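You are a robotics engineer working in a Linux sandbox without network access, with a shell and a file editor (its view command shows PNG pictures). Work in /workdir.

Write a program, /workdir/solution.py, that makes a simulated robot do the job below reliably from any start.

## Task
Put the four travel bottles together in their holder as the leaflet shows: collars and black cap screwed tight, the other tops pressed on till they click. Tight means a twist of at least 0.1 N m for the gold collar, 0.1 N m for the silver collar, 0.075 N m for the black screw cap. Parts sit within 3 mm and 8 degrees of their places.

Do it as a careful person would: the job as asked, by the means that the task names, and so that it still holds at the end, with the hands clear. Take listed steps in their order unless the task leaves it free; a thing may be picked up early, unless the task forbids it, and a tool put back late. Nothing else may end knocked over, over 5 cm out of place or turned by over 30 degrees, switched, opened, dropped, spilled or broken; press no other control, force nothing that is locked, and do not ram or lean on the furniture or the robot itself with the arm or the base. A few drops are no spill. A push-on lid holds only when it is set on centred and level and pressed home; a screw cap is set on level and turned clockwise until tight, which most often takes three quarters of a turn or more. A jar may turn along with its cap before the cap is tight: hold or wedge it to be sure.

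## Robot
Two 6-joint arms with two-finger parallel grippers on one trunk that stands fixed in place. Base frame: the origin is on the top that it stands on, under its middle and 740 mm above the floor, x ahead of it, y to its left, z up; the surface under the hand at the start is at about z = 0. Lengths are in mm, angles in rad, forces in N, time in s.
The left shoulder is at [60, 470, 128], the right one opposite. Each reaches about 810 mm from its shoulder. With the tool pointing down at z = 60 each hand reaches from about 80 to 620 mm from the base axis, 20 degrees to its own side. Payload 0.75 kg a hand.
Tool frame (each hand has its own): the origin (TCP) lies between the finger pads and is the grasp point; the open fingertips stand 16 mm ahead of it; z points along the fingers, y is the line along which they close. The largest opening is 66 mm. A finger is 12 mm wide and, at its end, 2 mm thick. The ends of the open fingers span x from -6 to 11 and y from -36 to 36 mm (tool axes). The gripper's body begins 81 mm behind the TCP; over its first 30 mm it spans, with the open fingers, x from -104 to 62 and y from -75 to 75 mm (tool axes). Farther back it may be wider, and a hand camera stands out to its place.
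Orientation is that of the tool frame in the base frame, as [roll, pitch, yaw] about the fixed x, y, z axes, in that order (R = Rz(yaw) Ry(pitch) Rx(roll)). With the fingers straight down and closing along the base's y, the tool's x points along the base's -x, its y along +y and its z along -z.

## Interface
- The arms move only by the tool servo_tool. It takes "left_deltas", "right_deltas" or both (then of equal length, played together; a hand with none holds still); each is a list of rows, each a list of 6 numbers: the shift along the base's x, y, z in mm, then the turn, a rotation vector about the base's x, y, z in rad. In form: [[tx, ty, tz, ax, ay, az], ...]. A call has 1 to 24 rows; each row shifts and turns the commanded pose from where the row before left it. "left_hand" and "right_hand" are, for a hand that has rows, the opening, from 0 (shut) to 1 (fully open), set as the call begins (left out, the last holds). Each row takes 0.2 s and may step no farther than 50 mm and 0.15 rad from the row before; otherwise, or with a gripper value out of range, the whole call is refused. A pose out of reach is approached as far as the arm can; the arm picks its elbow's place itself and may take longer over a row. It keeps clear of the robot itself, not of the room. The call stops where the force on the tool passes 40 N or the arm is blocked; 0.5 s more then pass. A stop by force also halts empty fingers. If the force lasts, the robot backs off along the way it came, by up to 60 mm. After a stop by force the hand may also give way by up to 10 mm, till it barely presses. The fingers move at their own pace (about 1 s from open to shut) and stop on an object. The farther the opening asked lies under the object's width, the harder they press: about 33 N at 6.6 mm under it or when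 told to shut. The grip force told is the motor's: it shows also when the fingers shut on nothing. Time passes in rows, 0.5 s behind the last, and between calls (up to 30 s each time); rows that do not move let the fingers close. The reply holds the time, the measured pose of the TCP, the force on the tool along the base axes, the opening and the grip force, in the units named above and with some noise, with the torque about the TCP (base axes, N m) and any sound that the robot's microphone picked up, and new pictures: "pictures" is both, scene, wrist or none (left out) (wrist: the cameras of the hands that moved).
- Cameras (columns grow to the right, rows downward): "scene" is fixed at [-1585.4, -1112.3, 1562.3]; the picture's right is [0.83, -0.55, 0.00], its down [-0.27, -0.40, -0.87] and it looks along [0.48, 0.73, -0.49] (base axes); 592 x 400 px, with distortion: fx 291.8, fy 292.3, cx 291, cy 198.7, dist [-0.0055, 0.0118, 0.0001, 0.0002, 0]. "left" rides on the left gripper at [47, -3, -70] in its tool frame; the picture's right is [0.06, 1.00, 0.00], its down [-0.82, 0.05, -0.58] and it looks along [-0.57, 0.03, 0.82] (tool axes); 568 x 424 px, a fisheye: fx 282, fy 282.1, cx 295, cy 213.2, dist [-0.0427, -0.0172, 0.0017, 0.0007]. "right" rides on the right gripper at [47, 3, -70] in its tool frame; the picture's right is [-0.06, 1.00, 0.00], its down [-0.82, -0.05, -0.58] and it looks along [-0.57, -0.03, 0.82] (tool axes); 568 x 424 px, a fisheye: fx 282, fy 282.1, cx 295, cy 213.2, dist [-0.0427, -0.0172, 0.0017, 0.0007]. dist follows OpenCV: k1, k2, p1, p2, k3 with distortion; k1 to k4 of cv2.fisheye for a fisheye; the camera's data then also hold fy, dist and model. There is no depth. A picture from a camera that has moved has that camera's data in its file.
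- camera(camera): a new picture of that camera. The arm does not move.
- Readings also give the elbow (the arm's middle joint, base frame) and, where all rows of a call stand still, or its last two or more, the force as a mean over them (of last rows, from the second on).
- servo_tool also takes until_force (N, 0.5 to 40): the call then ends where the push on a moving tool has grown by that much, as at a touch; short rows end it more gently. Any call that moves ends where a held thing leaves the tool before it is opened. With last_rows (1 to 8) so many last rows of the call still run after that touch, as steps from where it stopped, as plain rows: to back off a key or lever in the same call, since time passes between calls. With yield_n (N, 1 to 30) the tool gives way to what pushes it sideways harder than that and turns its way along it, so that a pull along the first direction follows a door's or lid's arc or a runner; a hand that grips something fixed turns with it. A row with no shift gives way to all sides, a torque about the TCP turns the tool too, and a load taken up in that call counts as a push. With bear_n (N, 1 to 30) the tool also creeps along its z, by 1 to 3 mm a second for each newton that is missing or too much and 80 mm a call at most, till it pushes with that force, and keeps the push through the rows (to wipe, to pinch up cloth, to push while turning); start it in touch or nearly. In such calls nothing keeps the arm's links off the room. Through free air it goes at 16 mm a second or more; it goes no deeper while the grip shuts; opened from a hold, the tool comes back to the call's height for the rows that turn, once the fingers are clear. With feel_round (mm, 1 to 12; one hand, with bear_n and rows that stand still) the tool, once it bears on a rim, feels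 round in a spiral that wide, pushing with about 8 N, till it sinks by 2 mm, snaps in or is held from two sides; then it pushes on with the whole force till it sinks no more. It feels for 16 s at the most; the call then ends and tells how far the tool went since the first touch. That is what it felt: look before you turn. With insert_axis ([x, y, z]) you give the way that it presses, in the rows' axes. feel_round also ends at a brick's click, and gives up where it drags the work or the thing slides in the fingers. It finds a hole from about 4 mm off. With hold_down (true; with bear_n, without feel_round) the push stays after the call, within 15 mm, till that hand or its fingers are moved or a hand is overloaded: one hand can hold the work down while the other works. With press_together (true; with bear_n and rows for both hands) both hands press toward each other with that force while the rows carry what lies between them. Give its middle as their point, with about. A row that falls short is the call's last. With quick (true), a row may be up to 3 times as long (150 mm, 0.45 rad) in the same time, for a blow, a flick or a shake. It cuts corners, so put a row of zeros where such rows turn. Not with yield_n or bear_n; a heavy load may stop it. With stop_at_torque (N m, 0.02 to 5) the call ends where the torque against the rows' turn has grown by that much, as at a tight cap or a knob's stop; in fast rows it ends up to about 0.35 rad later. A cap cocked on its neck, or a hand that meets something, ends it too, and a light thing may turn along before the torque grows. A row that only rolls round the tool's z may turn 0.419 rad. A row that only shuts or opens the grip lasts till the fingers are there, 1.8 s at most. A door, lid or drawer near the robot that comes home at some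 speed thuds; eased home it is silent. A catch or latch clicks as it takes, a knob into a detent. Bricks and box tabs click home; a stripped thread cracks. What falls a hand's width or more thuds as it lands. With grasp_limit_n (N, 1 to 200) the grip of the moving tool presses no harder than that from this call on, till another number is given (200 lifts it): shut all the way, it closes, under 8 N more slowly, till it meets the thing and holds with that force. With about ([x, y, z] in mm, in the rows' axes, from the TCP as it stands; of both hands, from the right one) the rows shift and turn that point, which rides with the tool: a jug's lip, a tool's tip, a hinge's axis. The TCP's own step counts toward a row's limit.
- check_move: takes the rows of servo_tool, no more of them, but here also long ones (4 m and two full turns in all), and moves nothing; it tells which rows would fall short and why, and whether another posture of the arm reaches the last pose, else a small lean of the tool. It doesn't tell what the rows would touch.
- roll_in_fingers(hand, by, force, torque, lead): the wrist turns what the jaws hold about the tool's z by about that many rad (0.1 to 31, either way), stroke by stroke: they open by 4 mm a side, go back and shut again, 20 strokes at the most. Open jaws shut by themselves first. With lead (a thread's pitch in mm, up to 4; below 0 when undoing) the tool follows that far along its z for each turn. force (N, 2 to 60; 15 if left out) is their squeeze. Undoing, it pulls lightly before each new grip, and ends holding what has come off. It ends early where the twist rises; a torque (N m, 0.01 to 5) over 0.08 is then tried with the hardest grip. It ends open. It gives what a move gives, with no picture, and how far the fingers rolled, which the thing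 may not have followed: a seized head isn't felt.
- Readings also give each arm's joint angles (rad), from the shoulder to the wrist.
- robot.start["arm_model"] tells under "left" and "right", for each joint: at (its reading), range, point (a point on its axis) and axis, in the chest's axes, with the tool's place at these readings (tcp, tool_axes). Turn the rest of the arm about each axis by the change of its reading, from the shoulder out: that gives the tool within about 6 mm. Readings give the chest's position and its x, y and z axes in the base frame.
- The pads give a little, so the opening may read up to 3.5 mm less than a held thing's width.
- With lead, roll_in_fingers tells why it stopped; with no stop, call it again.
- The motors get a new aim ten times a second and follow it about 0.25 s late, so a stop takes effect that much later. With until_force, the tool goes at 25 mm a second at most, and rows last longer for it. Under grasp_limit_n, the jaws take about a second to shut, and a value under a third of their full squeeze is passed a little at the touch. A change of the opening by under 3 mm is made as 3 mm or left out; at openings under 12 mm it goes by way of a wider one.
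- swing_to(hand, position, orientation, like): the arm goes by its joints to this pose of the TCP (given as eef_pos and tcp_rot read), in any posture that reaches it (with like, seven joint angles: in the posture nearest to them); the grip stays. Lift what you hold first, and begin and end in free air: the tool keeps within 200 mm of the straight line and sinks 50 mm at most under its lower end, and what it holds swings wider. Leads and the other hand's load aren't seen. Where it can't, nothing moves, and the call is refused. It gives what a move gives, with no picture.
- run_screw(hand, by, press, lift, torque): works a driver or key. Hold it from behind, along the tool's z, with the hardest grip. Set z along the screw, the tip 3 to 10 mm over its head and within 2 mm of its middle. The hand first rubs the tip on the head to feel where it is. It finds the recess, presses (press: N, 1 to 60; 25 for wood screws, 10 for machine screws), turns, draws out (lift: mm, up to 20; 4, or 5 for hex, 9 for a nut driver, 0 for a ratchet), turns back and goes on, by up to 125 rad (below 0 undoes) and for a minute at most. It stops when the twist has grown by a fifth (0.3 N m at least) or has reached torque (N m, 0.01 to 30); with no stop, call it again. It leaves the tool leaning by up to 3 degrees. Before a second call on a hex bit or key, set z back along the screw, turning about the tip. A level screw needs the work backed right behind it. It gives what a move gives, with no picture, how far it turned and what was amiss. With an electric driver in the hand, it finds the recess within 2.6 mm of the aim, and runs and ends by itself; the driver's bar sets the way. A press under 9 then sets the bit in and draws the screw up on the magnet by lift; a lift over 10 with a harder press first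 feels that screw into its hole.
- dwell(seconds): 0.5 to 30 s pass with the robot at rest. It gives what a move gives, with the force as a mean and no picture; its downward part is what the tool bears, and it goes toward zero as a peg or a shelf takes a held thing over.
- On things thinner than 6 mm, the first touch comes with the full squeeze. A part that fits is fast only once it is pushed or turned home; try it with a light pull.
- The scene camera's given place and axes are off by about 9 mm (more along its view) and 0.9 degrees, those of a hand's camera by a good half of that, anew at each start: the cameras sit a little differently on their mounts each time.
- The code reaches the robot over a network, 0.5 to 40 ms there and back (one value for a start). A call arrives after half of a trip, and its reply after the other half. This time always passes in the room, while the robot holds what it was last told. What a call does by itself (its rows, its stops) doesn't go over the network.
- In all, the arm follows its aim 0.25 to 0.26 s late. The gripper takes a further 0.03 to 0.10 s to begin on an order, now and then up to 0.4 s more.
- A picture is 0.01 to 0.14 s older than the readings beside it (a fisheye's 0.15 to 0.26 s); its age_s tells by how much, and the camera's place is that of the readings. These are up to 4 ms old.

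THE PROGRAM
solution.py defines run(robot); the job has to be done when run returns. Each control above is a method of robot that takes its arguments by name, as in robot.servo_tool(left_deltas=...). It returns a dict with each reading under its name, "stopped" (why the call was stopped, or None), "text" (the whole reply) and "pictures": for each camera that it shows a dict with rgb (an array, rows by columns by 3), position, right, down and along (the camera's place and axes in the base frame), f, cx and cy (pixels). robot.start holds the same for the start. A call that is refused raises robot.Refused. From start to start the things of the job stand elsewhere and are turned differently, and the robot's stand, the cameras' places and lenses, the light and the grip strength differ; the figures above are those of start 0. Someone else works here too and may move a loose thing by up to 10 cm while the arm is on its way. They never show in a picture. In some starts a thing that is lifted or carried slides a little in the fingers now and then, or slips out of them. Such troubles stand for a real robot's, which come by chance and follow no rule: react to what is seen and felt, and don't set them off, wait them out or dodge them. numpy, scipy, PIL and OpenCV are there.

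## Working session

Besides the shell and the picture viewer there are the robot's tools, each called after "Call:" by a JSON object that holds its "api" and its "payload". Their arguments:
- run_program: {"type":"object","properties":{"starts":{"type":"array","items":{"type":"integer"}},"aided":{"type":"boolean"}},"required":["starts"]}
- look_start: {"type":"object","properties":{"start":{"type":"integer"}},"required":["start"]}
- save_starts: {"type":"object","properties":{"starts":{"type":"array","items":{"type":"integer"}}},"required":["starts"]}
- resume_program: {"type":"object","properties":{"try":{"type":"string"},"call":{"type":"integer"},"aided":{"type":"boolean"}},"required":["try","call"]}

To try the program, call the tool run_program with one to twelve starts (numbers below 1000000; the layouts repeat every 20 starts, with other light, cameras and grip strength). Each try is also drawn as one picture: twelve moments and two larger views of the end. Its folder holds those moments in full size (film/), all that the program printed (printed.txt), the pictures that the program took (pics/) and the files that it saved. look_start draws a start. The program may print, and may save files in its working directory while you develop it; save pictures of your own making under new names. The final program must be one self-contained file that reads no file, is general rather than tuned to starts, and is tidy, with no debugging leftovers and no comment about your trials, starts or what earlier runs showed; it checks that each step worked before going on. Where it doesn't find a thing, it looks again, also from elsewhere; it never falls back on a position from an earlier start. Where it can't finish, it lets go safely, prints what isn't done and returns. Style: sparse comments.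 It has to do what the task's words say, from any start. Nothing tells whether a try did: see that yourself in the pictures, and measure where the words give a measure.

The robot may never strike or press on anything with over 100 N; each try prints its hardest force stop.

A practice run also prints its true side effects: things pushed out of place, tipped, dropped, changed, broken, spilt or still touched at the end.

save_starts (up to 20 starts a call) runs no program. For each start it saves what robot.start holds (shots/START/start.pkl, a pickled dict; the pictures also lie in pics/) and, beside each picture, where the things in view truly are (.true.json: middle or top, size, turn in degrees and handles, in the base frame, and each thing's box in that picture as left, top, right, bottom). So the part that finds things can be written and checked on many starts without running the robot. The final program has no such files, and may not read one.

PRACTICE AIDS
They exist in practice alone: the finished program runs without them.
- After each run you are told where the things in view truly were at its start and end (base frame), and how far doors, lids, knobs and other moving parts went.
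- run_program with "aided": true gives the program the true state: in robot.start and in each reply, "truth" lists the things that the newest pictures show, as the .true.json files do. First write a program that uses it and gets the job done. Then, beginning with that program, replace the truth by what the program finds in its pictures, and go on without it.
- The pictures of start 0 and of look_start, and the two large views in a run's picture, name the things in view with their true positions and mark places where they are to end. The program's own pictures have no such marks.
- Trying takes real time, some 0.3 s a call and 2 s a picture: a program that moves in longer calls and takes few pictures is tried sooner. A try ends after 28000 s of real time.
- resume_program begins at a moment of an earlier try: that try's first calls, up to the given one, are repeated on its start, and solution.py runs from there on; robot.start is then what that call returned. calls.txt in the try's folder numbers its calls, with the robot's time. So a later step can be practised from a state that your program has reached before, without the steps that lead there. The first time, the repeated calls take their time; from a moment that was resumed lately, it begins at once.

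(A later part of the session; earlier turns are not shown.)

```bash
cd /workdir; grep -v "  see " runs/014_start0/out.txt | cut -c1-215 | sed -n 13,200p
```

```text
[18 49s] spray bottle plan 0.16 left 15 0.1s (425 -16 z0 yaw166 tilt0)
[24 66s] held F[ 3 -3 -6] M[-0.16 -0.04 -0.06] op 17.6 33N in hand [ 0.6  -0.01 -0.41] [ 0.01  0.1  -0.  ]
[30 74s]   peck gate 18 0 at (-0.9 -1.1) z 13.7 turn [ 0.3 -0.2  0.1] F[-3  6  2] M[-0.1  -0.02 -0.18] op 17.6 33N
[31 76s] short 0.1 F[ 1 -2  7] M[ 0.37  0.18 -0.14] op 17.6 33N
[34 80s] done [-0.37 -0.54 -0.01] (289 10 z8 yaw-180 tilt0) None
[34 80s] dropper bottle plan 0.17 left 15 0.2s (235 13 z0 yaw124 tilt0)
[39 88s] held F[ 1 -5 -4] M[0.13 0.   0.11] op 14.8 33N in hand [ 0.13  0.09 -0.11] [-0.07  0.08  0.02]
[43 95s]   peck gate 18 0 at (1.1 -0.0) z 14.6 turn [0.4 0.3 0.1] F[-1 -2  4] M[0.15 0.05 0.07] op 14.8 33N
[44 97s] short 0.1 F[ 2 -3  6] M[ 0.32 -0.03  0.03] op 14.8 34N
[47 101s] done [-0.33  0.32 -0.01] (289 -55 z8 yaw90 tilt0) None
[47 101s] roller bottle plan 0.30 right 0 0.1s (357 -87 z0 yaw-92 tilt0)
[54 116s] held F[ 2  3 -4] M[-0.04 -0.07  0.  ] op 13.0 33N in hand [ 0.03 -0.07  0.51] [ 0.05 -0.05 -0.  ]
[58 123s]   peck gate 18 0 at (0.4 0.1) z 12.2 turn [ 0.2  0.4 -0.1] F[1 0 4] M[-0.09  0.05 -0.13] op 13.0 33N
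[59 124s] short -0.5 F[2 2 5] M[-0.14  0.11  0.06] op 13.0 33N
[62 129s] done [0.07 0.44 0.  ] (290 -113 z8 yaw-91 tilt0) None
[62 129s] dabber bottle plan 0.15 right 15 0.1s (369 64 z0 yaw-19 tilt0)
[73 144s] held F[ 0  0 -5] M[ 0.07 -0.08 -0.09] op 14.8 33N in hand [ 2.73 -0.06  1.81] [ 0.07  0.6  -0.02]
[76 151s]   peck gate 18 0 at (0.2 -0.1) z 12.2 turn [0.4 0.5 0.2] F[0 2 3] M[-0.1   0.06 -0.1 ] op 14.8 34N
[77 152s] short 0.3 F[-1 -1  8] M[-0.16  0.19 -0.03] op 14.8 33N
[80 157s] done [-0.33  0.46 -0.  ] (289 -170 z8 yaw0 tilt0) None
[80 157s] spray pump plan 2.31 right 0 0.1s (350 -303 z8 yaw-90 tilt0)
[85 166s] held F[ 1  0 -6] M[ 0.06 -0.09 -0.03] op 10.4 33N in hand [0.44 0.   0.61] [ 0.    0.11 -0.  ]
[92 177s]   peck gate 61.5 0 at (0.3 0.4) z 54.5 turn [ 0.  -0.1  0. ] F[ 9 19  4] M[-0.16 -0.03 -0.09] op 10.4 33N
[97 184s]   peck gate 7.5 0 at (-0.4 -0.7) z 2.3 turn [-0.1  0.1  0. ] F[2 2 3] M[-0.12  0.12  0.  ] op 10.4 33N
[98 185s] short 0.3 F[3 6 8] M[-0.1   0.16  0.04] op 10.4 32N
[101 188s] done [ 0.28 -0.15  1.59] (290 9 z20 yaw-60 tilt0) (289 10 z8 yaw-180 tilt0)
[101 188s] pipette plan 2.31 right 0 0.1s (350 -348 z12 yaw-90 tilt0)
[106 199s] held F[ 0 -1 -6] M[ 0.02 -0.09  0.13] op 6.8 33N in hand [ 1.24 -0.11 -0.14] [ 0.09  0.31 -0.  ]
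[109 205s]   peck gate 57.5 0 at (0.4 0.8) z 51.6 turn [ 0.  -0.  -0.2] F[2 2 5] M[-0.05  0.1   0.13] op 6.8 34N
[110 207s] short 0.6 F[0 0 6] M[-0.11  0.08  0.03] op 6.8 33N
[113 212s] done [0.06 0.26 2.84] (290 -54 z18 yaw-58 tilt0) (289 -55 z8 yaw90 tilt0)
[113 212s] roller ball plan 4.57 right -45 0.1s (455 -284 z0 yaw-92 tilt90)
[124 230s] held F[-1  0 -6] M[-0.02 -0.16 -0.05] op 11.9 33N in hand [2.63 0.04 2.37] [-0.04  1.03 -0.04]
[129 240s]   peck gate 8 0 at (1.6 -1.8) z 2.5 turn [-0.3  0.3 -0.4] F[0 1 4] M[-0.16  0.05  0.07] op 11.9 33N
[130 241s] short 1.7 F[2 5 8] M[-0.25  0.15 -0.04] op 11.9 33N
[133 245s] rests [0.03 0.02 1.32] (290 -113 z75 yaw102 tilt0) (290 -113 z8 yaw-90 tilt0)
[138 256s]   push 8 True [ 0.3 -0.2 -0.6] F[ 2  2 14] M[-0.05  0.14  0.04] op 11.9 33N (290 -113 z75 yaw102 tilt0) (290 -113 z8 yaw-90 tilt0) 
   TEXT 139 heard: snap
[139 258s]   push 14 True [-0.2 -0.3 -1.1] F[ 3  3 20] M[-0.12  0.11  0.02] op 11.9 33N (290 -113 z74 yaw102 tilt0) (290 -113 z8 yaw-90 tilt0) 
[140 259s]   push 20 True [0. 0. 0.] F[ 0 -1 25] M[-0.1   0.1   0.06] op 11.9 33N (290 -113 z74 yaw102 tilt0) (290 -113 z8 yaw-90 tilt0) 
[141 261s]   push 26 True [ 0.8 -0.4 -0.9] F[ 2  1 30] M[-0.02  0.1   0.01] op 11.9 33N (290 -113 z74 yaw103 tilt0) (290 -113 z8 yaw-90 tilt0) 
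[142 263s]   push 31 True [0. 0. 0.] F[ 0 -1 35] M[ 0.08 -0.07 -0.02] op 11.9 33N (290 -113 z74 yaw103 tilt0) (290 -113 z8 yaw-90 tilt0) 
[145 267s] done [-0.1   0.07  0.72] (291 -113 z74 yaw103 tilt0) (291 -113 z8 yaw-90 tilt0)
[145 267s] glass stopper plan 0.33 right 0 0.1s (350 -438 z28 yaw-90 tilt0)
[152 280s] held F[ 0  1 -4] M[-0.06 -0.11 -0.08] op 16.6 33N in hand [ 0.08  0.14 -1.57] [-0.13 -0.06  0.  ]
[155 286s]   peck gate 42 0 at (-0.4 -0.3) z 35.2 turn [-0.3 -0.5  0.1] F[-1 -1  2] M[-0.12  0.07  0.07] op 16.6 33N
[157 289s]   peck gate 8 0 at (-0.4 -0.4) z 1.6 turn [-0.2 -0.4 -0. ] F[1 0 4] M[-0.09  0.05  0.11] op 16.6 33N
[158 290s] short 1.4 F[2 1 8] M[-0.15  0.13  0.05] op 16.6 32N
[159 292s]   push 8 True [-0.2 -0.2 -0.7] F[ 3  3 15] M[-0.08  0.11 -0.02] op 16.6 33N (290 -170 z21 yaw-31 tilt1) (289 -170 z8 yaw0 tilt0) 
[160 294s]   push 14 True [ 0.4  0.2 -0. ] F[ 2  2 20] M[-0.14  0.04 -0.1 ] op 16.6 33N (290 -170 z21 yaw-31 tilt1) (289 -170 z8 yaw0 tilt0) 
   TEXT 161 heard: snap
[161 296s]   push 20 True [-0.1 -0.7 -0.8] F[ 0  1 21] M[ 0.1  -0.16 -0.06] op 16.6 33N (289 -170 z20 yaw-31 tilt1) (289 -170 z8 yaw0 tilt0) 
[162 297s]   push 26 True [0. 0. 0.] F[ 2  3 28] M[-0.02 -0.06 -0.05] op 16.6 33N (289 -170 z20 yaw-31 tilt0) (289 -170 z8 yaw0 tilt0) 
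[163 299s]   push 31 True [ 0.   0.1 -1.3] F[ 3  4 32] M[ 0.21 -0.18 -0.01] op 16.6 33N (289 -170 z20 yaw-31 tilt0) (289 -170 z8 yaw0 tilt0) 
[166 304s] done [0. 0. 0.] (289 -170 z20 yaw-31 tilt0) (289 -170 z8 yaw0 tilt0)
[166 304s] gold collar plan 0.22 right 15 0.1s (553 -352 z0 yaw139 tilt0)
[171 314s] held F[ 0  0 -6] M[ 0.1  -0.12 -0.09] op 25.6 33N in hand [0.7 0.  0.4] [-0.07  0.22  0.02]
[175 323s]   peck gate 35 0 at (0.5 -0.1) z 29.9 turn [-0.1  0.7  0. ] F[1 1 4] M[-0.13  0.1  -0.01] op 25.6 33N
[177 326s]   peck gate 13 0 at (0.0 -1.1) z 8.1 turn [-0.   0.7  0.1] F[0 0 4] M[-0.13  0.08  0.12] op 25.6 33N
[178 327s] short 7.2 F[3 6 8] M[-0.2   0.06  0.05] op 25.6 33N
[181 330s] rests [0.36 0.56 5.81] (290 9 z78 yaw-161 tilt0) (290 9 z8 yaw180 tilt0)
[189 343s]   turn 0.69 z -0.7 lead 13 F[ 5  7 11] M[-0.25 -0.06  0.11] op 25.6 18N (290 10 z77 yaw159 tilt0) (290 10 z8 yaw178 tilt0) 
[190 344s]   turn 1.37 z -0.7 lead 14 F[ 5  8 11] M[-0.28  0.09  0.12] op 25.6 18N (290 10 z77 yaw120 tilt0) (290 10 z8 yaw178 tilt0) 
[191 346s]   turn 2.06 z -0.7 lead 9 F[-2 -4  5] M[-0.04 -0.03  0.15] op 25.6 17N (290 10 z76 yaw80 tilt0) (290 10 z8 yaw178 tilt0) 
[192 347s]   turn 2.70 z -1.3 lead 9 F[-2 -5  5] M[ 0.02 -0.08  0.15] op 25.6 17N (290 10 z76 yaw44 tilt0) (290 10 z8 yaw178 tilt0) 
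[201 367s]   turn 3.39 z -0.2 lead 9 F[0 0 7] M[-0.16  0.01  0.14] op 26.6 13N (290 10 z76 yaw4 tilt0) (290 10 z8 yaw178 tilt0) 
[202 369s]   turn 4.08 z -0.2 lead 7 F[-2 -4  5] M[0.   0.   0.13] op 26.6 12N (290 10 z76 yaw-36 tilt0) (290 10 z8 yaw178 tilt0) 
[203 370s]   turn 4.77 z -1.3 lead 11 F[4 6 8] M[-0.07  0.1   0.14] op 26.6 13N (290 10 z75 yaw-75 tilt0) (290 10 z8 yaw178 tilt0) 
[204 372s]   turn 5.47 z -2.0 lead 5 F[-2 -6  5] M[ 0.05 -0.01  0.12] op 26.6 13N (290 10 z75 yaw-115 tilt0) (290 10 z8 yaw178 tilt0) 
[205 373s]   turn 6.15 z -2.4 lead 13 F[ -5 -12   5] M[ 0.14 -0.01  0.12] op 26.6 13N (290 10 z75 yaw-154 tilt0) (290 10 z8 yaw178 tilt0) 
[206 375s]   turn 6.84 z -3.1 lead 12 F[ 0 -4  6] M[ 0.12 -0.06  0.13] op 26.6 13N (290 10 z74 yaw166 tilt0) (290 10 z8 yaw178 tilt0) 
[207 376s]   turn 7.53 z -3.1 lead 9 F[ 4  4 12] M[-0.07  0.06  0.15] op 26.6 12N (290 10 z74 yaw127 tilt0) (290 10 z8 yaw178 tilt1) 
[208 378s]   turn 8.22 z -4.6 lead 7 F[ 3  5 12] M[-0.16 -0.07  0.12] op 26.6 12N (290 11 z74 yaw87 tilt1) (290 10 z8 yaw178 tilt1) 
[217 397s]   turn 8.91 z -3.1 lead 13 F[-3 -8  5] M[ 0.16 -0.09  0.14] op 25.9 13N (290 10 z73 yaw48 tilt0) (290 10 z8 yaw178 tilt0) 
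[218 399s]   turn 9.60 z -4.0 lead 8 F[-4 -9  2] M[ 0.15 -0.03  0.3 ] op 25.6 16N (290 10 z73 yaw14 tilt0) (290 10 z8 yaw178 tilt0) 
[219 401s]   turn 10.30 z -3.6 lead 8 F[ 3  1 15] M[-0.3   0.19  0.32] op 23.0 16N (290 13 z73 yaw15 tilt3) (290 11 z8 yaw179 tilt3) 
[220 403s]   turn 10.98 z -1.7 lead 14 F[-2  0 15] M[0.01 0.01 0.23] op 14.4 13N (291 16 z72 yaw15 tilt6) (291 13 z8 yaw180 tilt6) 
   STOP 221 servo_tool stopped in row 5 (right hand): the held thing left the tool; the commanded pose is now the measured one
[221 404s]   turn 11.55 z -4.4 lead -0 F[0 1 0] M[ 0.08  0.03 -0.16] op 0.0 26N (293 16 z73 yaw15 tilt6) (291 13 z8 yaw180 tilt6) 
[222 406s]   turn 12.23 z -5.1 lead 12 F[ 1  5 12] M[ 0.1  -0.11  0.12] op 0.0 26N (293 14 z73 yaw14 tilt5) (292 12 z8 yaw179 tilt5) 
[223 408s]   turn 12.92 z -8.3 lead 14 F[ 1  6 10] M[-0.11 -0.05  0.15] op 0.0 26N (292 10 z73 yaw14 tilt2) (291 10 z8 yaw179 tilt2) 
[224 409s]   turn 13.60 z -17.4 lead 18 F[-2 -3  3] M[ 0.14 -0.01  0.11] op 0.0 25N (291 10 z73 yaw14 tilt1) (290 10 z8 yaw179 tilt1) 
[225 411s]   turn 13.80 z -27.2 lead 14 F[1 4 4] M[-0.13  0.    0.15] op 0.0 26N (295 10 z73 yaw15 tilt4) (292 10 z8 yaw180 tilt4) 
   STOP 236 servo_tool stopped in row 1 (right hand): the force on the tool passed its limit at 44 N (the readings are from after the stop); the commanded pose is now the measured one
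[237 436s]   turn 14.49 z -29.7 lead 13 F[1 1 4] M[-0.1   0.03  0.17] op 22.0 0N (300 19 z72 yaw11 tilt12) (294 14 z8 yaw180 tilt12) 
[238 437s]   turn 15.18 z -36.3 lead 10 F[0 6 5] M[-0.11 -0.19  0.2 ] op 22.0 0N (299 17 z73 yaw11 tilt10) (294 13 z9 yaw180 tilt10) 
[239 439s]   turn 15.87 z -39.5 lead 12 F[0 6 7] M[-0.14 -0.23  0.21] op 22.0 0N (297 4 z72 yaw12 tilt9) (293 7 z8 yaw-179 tilt9) 
[240 440s]   turn 16.56 z -46.3 lead 11 F[-1  1  3] M[-0.08 -0.03  0.17] op 22.0 0N (297 2 z72 yaw12 tilt10) (293 6 z8 yaw-179 tilt10) 
[241 442s]   turn 17.25 z -55.0 lead 9 F[0 4 3] M[-0.06 -0.07  0.11] op 22.0 0N (297 2 z72 yaw12 tilt10) (293 6 z8 yaw-179 tilt9) 
[242 443s]   turn 17.94 z -64.7 lead 10 F[-3 -7  1] M[0.17 0.02 0.07] op 22.0 0N (297 2 z72 yaw12 tilt9) (293 6 z8 yaw-179 tilt9) 
[243 445s]   turn 18.62 z -70.9 lead 15 F[-2 -2  3] M[-0.15  0.01  0.28] op 22.3 0N (297 2 z72 yaw12 tilt10) (293 6 z8 yaw-179 tilt10) 
[246 450s] done [-0.  0.  0.] (296 2 z73 yaw12 tilt9) (293 6 z8 yaw-179 tilt9)
[246 450s] silver collar plan 0.62 left 15 0.2s (383 147 z0 yaw-143 tilt0)
[248 459s] TROUBLE not where it was
[248 459s] black screw cap plan inf None None 0.0s (347 -191 z0 yaw-135 tilt90)
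[248 459s] spray head plan 0.33 left 0 0.2s (127 -56 z0 yaw-122 tilt0)
[256 474s] held F[ 0 -1 -5] M[-0.09 -0.05  0.04] op 13.0 33N in hand [-1.18 -0.01 -0.18] [ 0.   -0.14 -0.  ]
[265 486s]   peck gate 7 0 at (1.6 -0.4) z 6.3 turn [ 0.7 -0.5  0.3] F[ 0 -1 10] M[ 0.25 -0.04  0.06] op 13.0 33N
[268 489s]   peck gate 7 1 at (1.8 0.3) z 6.0 turn [ 0.6 -0.4  0.3] F[ 4 -8 12] M[ 0.28 -0.12 -0.04] op 13.0 33N
[273 495s]   peck gate 7 2 at (1.9 0.0) z 5.2 turn [ 0.9 -0.4  0.2] F[  8 -13   2] M[ 0.2  -0.01  0.07] op 13.0 33N
[275 498s]   peck gate 7 3 at (1.2 -0.1) z 4.3 turn [ 1.  -0.3  0. ] F[ 4 -9 10] M[ 0.27 -0.11  0.04] op 13.0 34N
[278 501s]   peck gate 7 4 at (1.8 1.5) z 5.1 turn [0.2 0.1 0.1] F[ 5 -9  5] M[ 0.15 -0.01 -0.06] op 13.0 33N
[281 505s]   peck gate 7 5 at (2.5 -1.1) z 4.8 turn [ 1.  -0.5  0.4] F[ 4 -6 10] M[ 0.05 -0.04 -0.08] op 13.0 33N
[284 508s]   peck gate 7 6 at (2.9 0.4) z 5.0 turn [0.5 0.2 0.1] F[ 1 -2  2] M[-0.02 -0.15 -0.13] op 13.0 32N
[289 514s]   peck gate 7 7 at (-0.5 -0.4) z 4.1 turn [0.1 0.4 0.1] F[ 4 -9 11] M[ 0.31 -0.1  -0.05] op 13.0 33N
[292 518s]   peck gate 7 8 at (2.9 0.8) z 5.1 turn [0.1 0.6 0.2] F[ 0 -1  8] M[ 0.25 -0.07 -0.05] op 13.0 33N
[300 526s]   peck gate 7 9 at (0.5 -0.9) z 5.3 turn [0.6 0.6 0.1] F[  9 -15   4] M[0.1  0.11 0.1 ] op 13.0 33N
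[303 530s]   peck gate 7 10 at (3.0 -0.7) z 3.7 turn [0.4 0.2 0.1] F[ 4 -9 11] M[ 0.27 -0.15 -0.05] op 13.0 33N
[304 531s] short 4.2 F[ 4 -8 12] M[ 0.29 -0.14  0.08] op 13.0 33N
[305 532s]   push 8 True [ 1.4  1.7 -0.8] F[ 0 -1 12] M[-0.05 -0.07  0.06] op 13.0 33N (292 2 z104 yaw-152 tilt1) (291 8 z8 yaw-180 tilt5) 
[306 534s]   push 14 True [ 1.3  2.7 -1.4] F[ 0 -4 19] M[ 0.3 -0.1  0.1] op 13.0 33N (294 5 z103 yaw-153 tilt3) (291 9 z8 yaw-180 tilt3) 
   TEXT 307 heard: snap
[307 536s]   push 20 True [ 0.8  2.9 -2.6] F[-3  1 21] M[ 0.06 -0.25  0.05] op 13.0 33N (295 9 z99 yaw-154 tilt5) (292 10 z8 yaw-180 tilt3) 
[308 538s]   push 26 True [ 0.1  0.2 -0.9] F[-1 -4 28] M[ 0.29 -0.24  0.02] op 13.0 33N (295 9 z99 yaw-154 tilt6) (292 10 z8 yaw180 tilt3) 
[309 539s]   push 31 True [-3.7 -0.1 -5.3] F[-4  2 28] M[ 0.11 -0.42  0.  ] op 13.0 33N (291 9 z98 yaw-152 tilt7) (290 10 z8 yaw-180 tilt1) 
[312 543s] done [ 0.08  1.19 -2.51] (291 10 z98 yaw-152 tilt7) (291 10 z8 yaw-180 tilt0)
[312 543s] red bulb plan 3.12 right -60 0.0s (427 -186 z-1 yaw-10 tilt88)
[318 558s] held F[-1  0 -7] M[ 0.12 -0.1   0.  ] op 15.8 15N in hand [-0.02  0.03  0.49] [-0.03  0.2  -0.05]
[322 570s]   peck gate 12 0 at (0.4 -1.1) z 9.7 turn [-0.1  0.3 -0.1] F[0 2 5] M[-0.2   0.09 -0.02] op 16.9 17N
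[324 572s]   peck gate 12 1 at (0.4 -0.3) z 6.4 turn [-0.2  0.5 -0.1] F[0 2 4] M[-0.17  0.05 -0.05] op 16.9 17N
[325 573s] short 1.5 F[0 2 5] M[-0.15  0.13 -0.05] op 16.9 17N
[328 578s] rests [0.1  0.44 2.42] (290 -53 z83 yaw150 tilt0) (289 -55 z8 yaw90 tilt0)
[333 590s]   push 8 True [ 0.4  0.2 -0. ] F[-2 -3 12] M[ 0.16 -0.13 -0.03] op 16.6 33N (290 -53 z82 yaw150 tilt0) (289 -55 z8 yaw90 tilt0) 
   TEXT 334 heard: snap
[334 591s]   push 14 True [-0.1 -0.1 -1.1] F[ 2  3 18] M[-0.09  0.02 -0.05] op 16.6 33N (290 -53 z81 yaw150 tilt0) (289 -55 z8 yaw90 tilt0) 
[335 593s]   push 20 True [ 0.2 -0.4  0.2] F[ 0  0 24] M[-0.12  0.03 -0.04] op 16.6 32N (290 -53 z81 yaw150 tilt0) (289 -55 z8 yaw90 tilt0) 
[336 595s]   push 26 True [-0.3  0.6 -1.2] F[ 3  5 30] M[0.04 0.09 0.05] op 16.2 33N (290 -53 z81 yaw150 tilt0) (289 -55 z8 yaw90 tilt0) 
[337 596s]   push 31 True [ 0.1 -0.2 -2.1] F[-1 -3 30] M[ 0.21 -0.04  0.11] op 16.2 33N (290 -53 z81 yaw150 tilt0) (289 -55 z8 yaw90 tilt0) 
[340 601s] done [-0.01  0.24  2.46] (290 -53 z81 yaw150 tilt0) (289 -55 z8 yaw90 tilt0)
[340 601s] blue cap plan inf None None 0.0s (403 -427 z-5 yaw68 tilt90)
cpu 15.540931825000001
```

```bash
cd /workdir && grep -v "  see " runs/014_start14/out.txt | cut -c1-175 | sed -n 13,300p | awk '!/turn [0-9]/ || (n++ % 3 == 0) || /0\.[2-9][0-9] *\] op/' | sed 's/ turn \[[^]]*\]//; s/M\[ *[-0-9.]* *[-0-9.]* */Mz[/' | sed -n '18,135p'
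```

```text
[66 140s]   peck gate 18 0 at (0.3 -0.1) z 12.0 F[2 1 4] Mz[0.  ] op 14.7 27N
[67 141s] short 0.0 F[ 1  0 11] Mz[0.03] op 14.7 28N
[70 145s] done [ 0.49 -0.06 -0.01] (290 -120 z8 yaw-90 tilt0) None
[70 145s] spray pump plan 4.13 right -15 0.1s (350 -253 z8 yaw-90 tilt0)
[75 155s] held F[ 0  1 -6] Mz[-0.09] op 10.5 28N in hand [-0.69  0.02 -0.6 ] [-0.02 -0.22 -0.  ]
[79 165s]   peck gate 61.5 0 at (0.6 0.8) z 53.9 F[ 7 20  4] Mz[0.11] op 10.5 27N
[82 170s]   peck gate 7.5 0 at (1.2 0.1) z -0.2 F[0 2 3] Mz[0.11] op 10.5 27N
[83 171s] short -1.1 F[ 5 14  5] Mz[0.02] op 10.5 27N
[86 175s] done [-0.36 -0.04  1.93] (289 60 z20 yaw75 tilt0) (290 60 z8 yaw-91 tilt0)
[86 175s] pipette plan 2.31 right 0 0.1s (350 -298 z12 yaw-90 tilt0)
[93 189s] held F[ 1 -1 -6] Mz[-0.04] op 6.9 27N in hand [ 2.44 -0.12  2.85] [ 0.1   0.51 -0.  ]
[96 196s]   peck gate 57.5 0 at (-0.4 -0.6) z 51.6 F[ 8 16  3] Mz[0.16] op 6.9 27N
[97 198s] short -0.6 F[0 2 5] Mz[-0.08] op 6.9 27N
[100 202s] done [-0.06 -0.13  0.28] (289 -6 z18 yaw-61 tilt0) (290 -5 z8 yaw89 tilt0)
[100 202s] roller ball plan 3.16 right 52 0.1s (163 -169 z0 yaw-148 tilt90)
[108 220s] held F[ 1 -1 -6] Mz[0.06] op 12.0 27N in hand [ 1.24 -0.04 -1.04] [ 0.01  0.18 -0.01]
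[113 234s]   peck gate 8 0 at (0.3 0.6) z 4.0 F[ 0 -2  3] Mz[0.01] op 12.0 27N
[114 235s] short 3.9 F[-1 -2  7] Mz[0.02] op 12.0 27N
[117 239s] rests [ 0.13 -0.05  1.07] (290 -63 z75 yaw120 tilt0) (290 -63 z8 yaw-178 tilt0)
[122 251s]   push 8 True [ 0.2  0.3 -0. ] F[ 1  3 11] Mz[-0.02] op 12.2 27N (290 -64 z75 yaw119 tilt0) (290 -63 z8 yaw-178 tilt0) 
   TEXT 123 heard: snap
[123 253s]   push 14 True [-0.8  0.4 -1.8] F[ 0  0 15] Mz[0.04] op 12.2 27N (290 -63 z74 yaw120 tilt0) (290 -63 z8 yaw-178 tilt0) 
[124 254s]   push 20 True [-0.3 -0.2 -0.5] F[ 2  4 22] Mz[0.13] op 12.2 28N (290 -63 z74 yaw120 tilt0) (290 -63 z8 yaw-178 tilt0) 
[125 256s]   push 26 True [ 0.2 -0.4 -1.1] F[ 1  4 28] Mz[0.1 ] op 12.4 27N (290 -63 z74 yaw120 tilt0) (290 -63 z8 yaw-178 tilt0) 
[126 258s]   push 31 True [-0.5  0.8  0.1] F[ 2  5 32] Mz[0.13] op 12.4 27N (290 -63 z74 yaw120 tilt1) (290 -63 z8 yaw-178 tilt0) 
[129 262s] done [-0.14  0.02  0.25] (290 -63 z74 yaw119 tilt0) (290 -63 z8 yaw-178 tilt0)
[129 262s] glass stopper plan 0.33 right 0 0.1s (350 -388 z28 yaw-90 tilt0)
[137 275s] held F[-1  0 -5] Mz[-0.07] op 16.4 27N in hand [-0.81 -0.04 -0.99] [ 0.04 -0.28 -0.  ]
[140 281s]   peck gate 42 0 at (-0.2 -0.8) z 35.7 F[1 0 4] Mz[0.1 ] op 16.4 27N
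[142 284s]   peck gate 8 0 at (0.1 -0.1) z 1.5 F[1 1 3] Mz[-0.05] op 16.4 27N
[143 285s] short 0.6 F[1 2 8] Mz[-0.05] op 16.4 26N
[144 287s]   push 8 True [ 0.3 -0.2  0. ] F[-2 -2 11] Mz[0.03] op 16.4 27N (291 -121 z21 yaw-45 tilt1) (290 -121 z8 yaw-90 tilt0) 
[145 289s]   push 14 True [ 0.5 -0.3  0. ] F[-1 -1 17] Mz[0.09] op 16.4 26N (291 -121 z21 yaw-45 tilt1) (290 -121 z8 yaw-90 tilt0) 
[146 290s]   push 20 True [-0.6  0.5  0. ] F[-1  2 23] Mz[-0.01] op 16.4 27N (291 -121 z21 yaw-44 tilt1) (290 -121 z8 yaw-90 tilt0) 
   TEXT 147 heard: snap
[147 292s]   push 26 True [ 0.5  0.1 -1.2] F[ 0  2 26] Mz[0.11] op 16.4 27N (290 -121 z20 yaw-44 tilt0) (290 -121 z8 yaw-90 tilt0) 
[148 294s]   push 31 True [-0.7  0.1 -3.4] F[ 0  2 28] Mz[0.01] op 16.4 27N (290 -121 z20 yaw-44 tilt0) (290 -121 z8 yaw-90 tilt0) 
[151 298s] done [ 0.06 -0.   -0.28] (290 -121 z20 yaw-44 tilt0) (290 -121 z8 yaw-90 tilt0)
[151 298s] gold collar plan 0.34 right -15 0.1s (255 -439 z0 yaw122 tilt0)
[156 309s] held F[-1 -2 -5] Mz[0.05] op 25.4 27N in hand [-0.15  0.03 -1.07] [-0.12 -0.1  -0.03]
[166 327s]   peck gate 35 0 at (0.0 0.3) z 26.6 F[ 7 19  1] Mz[0.12] op 25.4 27N
[169 331s]   peck gate 13 0 at (-0.4 0.6) z 6.0 F[ 3 10  2] Mz[0.12] op 25.4 27N
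[170 332s] short 5.7 F[ 6 14  6] Mz[0.06] op 25.4 27N
[173 336s] rests [-0.56 -0.27  4.03] (290 60 z77 yaw-28 tilt0) (290 60 z8 yaw-90 tilt0)
[181 355s]   turn 0.69 z -0.1 lead 5 F[-2  2  7] Mz[0.11] op 25.6 16N (290 62 z77 yaw-69 tilt1) (290 61 z8 yaw-90 tilt1) 
[184 360s]   turn 2.76 z -1.6 lead 8 F[-1  1  7] Mz[0.14] op 25.6 16N (290 62 z76 yaw172 tilt1) (290 61 z8 yaw-90 tilt1) 
[194 381s]   turn 4.83 z -2.6 lead 6 F[-3  0  3] Mz[0.13] op 26.7 13N (290 63 z75 yaw53 tilt3) (290 61 z8 yaw-90 tilt3) 
[197 385s]   turn 6.91 z -3.8 lead 9 F[-2  0  8] Mz[0.1 ] op 26.5 13N (292 62 z74 yaw-68 tilt2) (291 61 z8 yaw-90 tilt2) 
[207 407s]   turn 8.98 z -4.7 lead 6 F[ 3 -3  8] Mz[0.12] op 25.8 13N (288 61 z73 yaw173 tilt2) (289 61 z8 yaw-90 tilt2) 
[209 410s]   turn 10.35 z -3.6 lead 16 F[ 3 -6  8] Mz[0.25] op 24.8 14N (286 62 z73 yaw150 tilt4) (288 61 z8 yaw-90 tilt4) 
[210 412s]   turn 11.05 z -0.2 lead 5 F[  5 -13   6] Mz[0.11] op 7.8 9N (284 66 z73 yaw150 tilt8) (287 63 z8 yaw-90 tilt8) 
   STOP 211 servo_tool stopped in row 2 (left hand): the held thing left the tool; the commanded pose is now the measured one
[213 416s]   turn 12.64 z -4.6 lead 12 F[ 2 -5  8] Mz[0.07] op 0.0 20N (290 66 z72 yaw150 tilt6) (290 63 z8 yaw-90 tilt6) 
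[227 444s]   turn 14.57 z -15.1 lead 9 F[-1 -6  7] Mz[0.17] op 0.0 6N (277 71 z74 yaw145 tilt15) (284 65 z10 yaw-91 tilt15) 
[230 448s]   turn 16.65 z -24.2 lead 5 F[-2 -5  6] Mz[0.08] op 0.0 6N (287 73 z73 yaw145 tilt12) (289 66 z10 yaw-90 tilt12) 
[233 453s]   turn 18.73 z -40.4 lead 3 F[-1 -1  3] Mz[0.07] op 0.0 6N (294 59 z72 yaw145 tilt3) (292 59 z8 yaw-90 tilt3) 
[247 480s] done [-0.  0.  0.] (301 104 z56 yaw155 tilt47) (296 79 z11 yaw-79 tilt47)
[247 480s] silver collar plan 0.04 left 0 0.1s (312 201 z0 yaw-179 tilt0)
[259 500s] held F[ 0  0 -5] Mz[-0.09] op 22.7 27N in hand [ 0.3  -0.04  1.43] [-0.06  0.1   0.  ]
[266 512s]   peck gate 27 0 at (-0.6 -0.5) z 21.2 F[ 0 -2  3] Mz[-0.01] op 22.7 27N
[274 522s]   peck gate 14 0 at (-1.2 -0.1) z 8.5 F[-4  4  4] Mz[-0.07] op 22.7 27N
[275 523s] short 6.4 F[ 3 -5  6] Mz[-0.14] op 22.7 27N
[278 528s]   turn 1.38 z -1.5 lead 14 F[-2 -1  6] Mz[0.14] op 22.9 17N (291 -3 z71 yaw56 tilt1) (290 -4 z8 yaw90 tilt1) 
[292 553s]   turn 3.45 z -2.5 lead 6 F[-3  3  5] Mz[0.13] op 23.5 17N (291 -3 z70 yaw-63 tilt1) (291 -4 z8 yaw90 tilt1) 
[295 558s]   turn 5.52 z -3.8 lead 7 F[-3  1  6] Mz[0.08] op 23.3 16N (291 -3 z69 yaw179 tilt1) (291 -4 z8 yaw90 tilt1) 
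[298 562s]   turn 7.59 z -7.3 lead 14 F[-3  3  6] Mz[0.11] op 23.1 15N (291 -5 z68 yaw64 tilt0) (290 -5 z8 yaw90 tilt0) 
[311 587s]   turn 9.65 z -8.9 lead 18 F[ 0 -3  7] Mz[0.24] op 23.1 16N (290 -5 z67 yaw-53 tilt0) (290 -5 z8 yaw87 tilt0) 
[314 592s]   turn 11.71 z -14.0 lead 16 F[-1  2  8] Mz[0.21] op 22.7 14N (290 -5 z67 yaw-54 tilt0) (290 -5 z8 yaw87 tilt0) 
   STOP 317 servo_tool stopped in row 2 (left hand): the held thing left the tool; the commanded pose is now the measured one
[328 623s]   turn 13.78 z -9.0 lead 5 F[  0 -10  12] Mz[0.09] op 23.7 15N (305 -1 z69 yaw42 tilt15) (297 -3 z11 yaw90 tilt15) 
[331 628s]   turn 15.88 z -26.7 lead -4 F[ 0 -7 12] Mz[0.06] op 0.0 21N (306 -7 z68 yaw58 tilt16) (297 -6 z11 yaw90 tilt16) 
[334 633s]   turn 17.98 z -48.4 lead 2 F[-3  1  3] Mz[0.1 ] op 0.0 22N (305 -12 z71 yaw60 tilt16) (297 -8 z12 yaw89 tilt16) 
[335 634s]   turn 18.66 z -48.6 lead 16 F[-7  9 14] Mz[0.29] op 0.0 21N (304 -16 z71 yaw61 tilt17) (296 -10 z11 yaw90 tilt17) 
[348 658s] done [0. 0. 0.] (366 28 z-1 yaw171 tilt90) (361 -5 z0 yaw171 tilt90)
[348 658s] black screw cap plan 3.86 right 60 0.1s (201 -94 z0 yaw76 tilt90)
[360 681s] held F[ 0  0 -4] Mz[-0.14] op 20.6 26N in hand [ 0.66 -0.02  0.85] [-0.04  0.07  0.06]
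[365 692s]   peck gate 28 0 at (-0.0 0.9) z 21.9 F[-1  3  4] Mz[0.05] op 20.6 27N
[367 694s]   peck gate 13 0 at (0.1 1.3) z 7.5 F[0 2 5] Mz[0.05] op 20.6 27N
[368 695s] short 7.1 F[-1 -6  8] Mz[0.08] op 20.6 26N
[371 699s] rests [ 0.11 -0.02  7.12] (290 -63 z76 yaw166 tilt0) (290 -63 z8 yaw-180 tilt0)
[378 714s]   turn 1.38 z -0.8 lead 9 F[ 0 -2 10] Mz[0.13] op 20.6 16N (290 -63 z75 yaw87 tilt0) (290 -63 z8 yaw176 tilt0) 
[392 739s]   turn 3.43 z -2.4 lead 19 F[-1 -1  8] Mz[0.15] op 21.2 16N (289 -63 z75 yaw-30 tilt1) (290 -63 z8 yaw177 tilt1) 
[395 744s]   turn 5.48 z -4.1 lead 20 F[-2 -1 10] Mz[0.18] op 21.2 16N (290 -63 z74 yaw-147 tilt0) (290 -63 z8 yaw177 tilt0) 
[398 748s]   turn 7.53 z -6.1 lead 18 F[-2 -4  7] Mz[0.14] op 21.0 15N (290 -64 z73 yaw95 tilt0) (290 -63 z8 yaw177 tilt0) 
[412 774s]   turn 9.57 z -7.3 lead 21 F[-1 -4  7] Mz[0.27] op 20.8 13N (290 -63 z72 yaw-18 tilt0) (290 -63 z8 yaw177 tilt0) 
[413 776s]   turn 10.26 z -8.2 lead 7 F[ 0 -3 11] Mz[0.27] op 17.6 13N (291 -58 z71 yaw-14 tilt5) (291 -61 z8 yaw180 tilt5) 
[414 778s]   turn 10.94 z -9.6 lead 20 F[-4 -4 13] Mz[0.32] op 14.5 13N (292 -56 z72 yaw-15 tilt6) (291 -60 z8 yaw180 tilt6) 
[417 781s] done [0.11 0.13 1.72] (290 -63 z72 yaw-14 tilt0) (290 -63 z8 yaw180 tilt0)
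[417 781s] spray head plan 0.55 right -15 0.1s (354 -69 z0 yaw146 tilt0)
[428 798s] held F[ 1  1 -5] Mz[0.13] op 13.2 27N in hand [ 1.71 -0.01  2.73] [0.02 0.46 0.  ]
[434 810s]   peck gate 7 0 at (0.4 -0.4) z -0.5 F[ 7 19  3] Mz[0.07] op 13.2 28N
[435 811s] short 1.1 F[ -4 -10  -5] Mz[-0.02] op 13.2 26N
[438 815s] rests [0. 0. 2.] (314 20 z26 yaw-135 tilt180) (296 79 z11 yaw-79 tilt47)
[441 826s] TROUBLE not where it was
[441 826s] red bulb plan 2.23 left 52 0.1s (358 305 z-1 yaw-157 tilt88)
[446 838s] held F[ 0  1 -7] Mz[-0.07] op 15.5 14N in hand [ 0.91 -0.01 -1.73] [ 0.05 -0.17 -0.07]
[451 850s]   peck gate 12 0 at (-0.5 -0.7) z 6.4 F[ 0 -1  4] Mz[-0.05] op 15.5 14N
[452 851s] short -0.7 F[0 0 3] Mz[0.01] op 15.5 14N
[455 855s] rests [ 0. -0.  2.] (296 0 z4 yaw-126 tilt142) (362 -4 z0 yaw171 tilt90)
[456 860s] TROUBLE not where it was
[456 860s] blue cap plan 4.50 right -52 0.0s (297 -291 z0 yaw-118 tilt90)
[465 878s] held F[ 0  1 -6] Mz[-0.04] op 33.0 27N in hand [ 1.48 -0.01  0.78] [0.01 0.26 0.02]
[471 892s]   peck gate 40 0 at (-0.1 -0.9) z 32.2 F[ 2 10  2] Mz[0.04] op 33.0 27N
[474 895s]   peck gate 12 0 at (0.2 -0.1) z 5.9 F[0 2 4] Mz[-0.01] op 33.0 27N
[475 896s] short 2.1 F[0 2 4] Mz[0.  ] op 33.0 27N
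[478 900s] rests [-0. -0.  2.] (143 1 z-1 yaw-50 tilt90) (289 74 z9 yaw-90 tilt60)
[481 911s] TROUBLE not where it was
cpu 18.938808847
```

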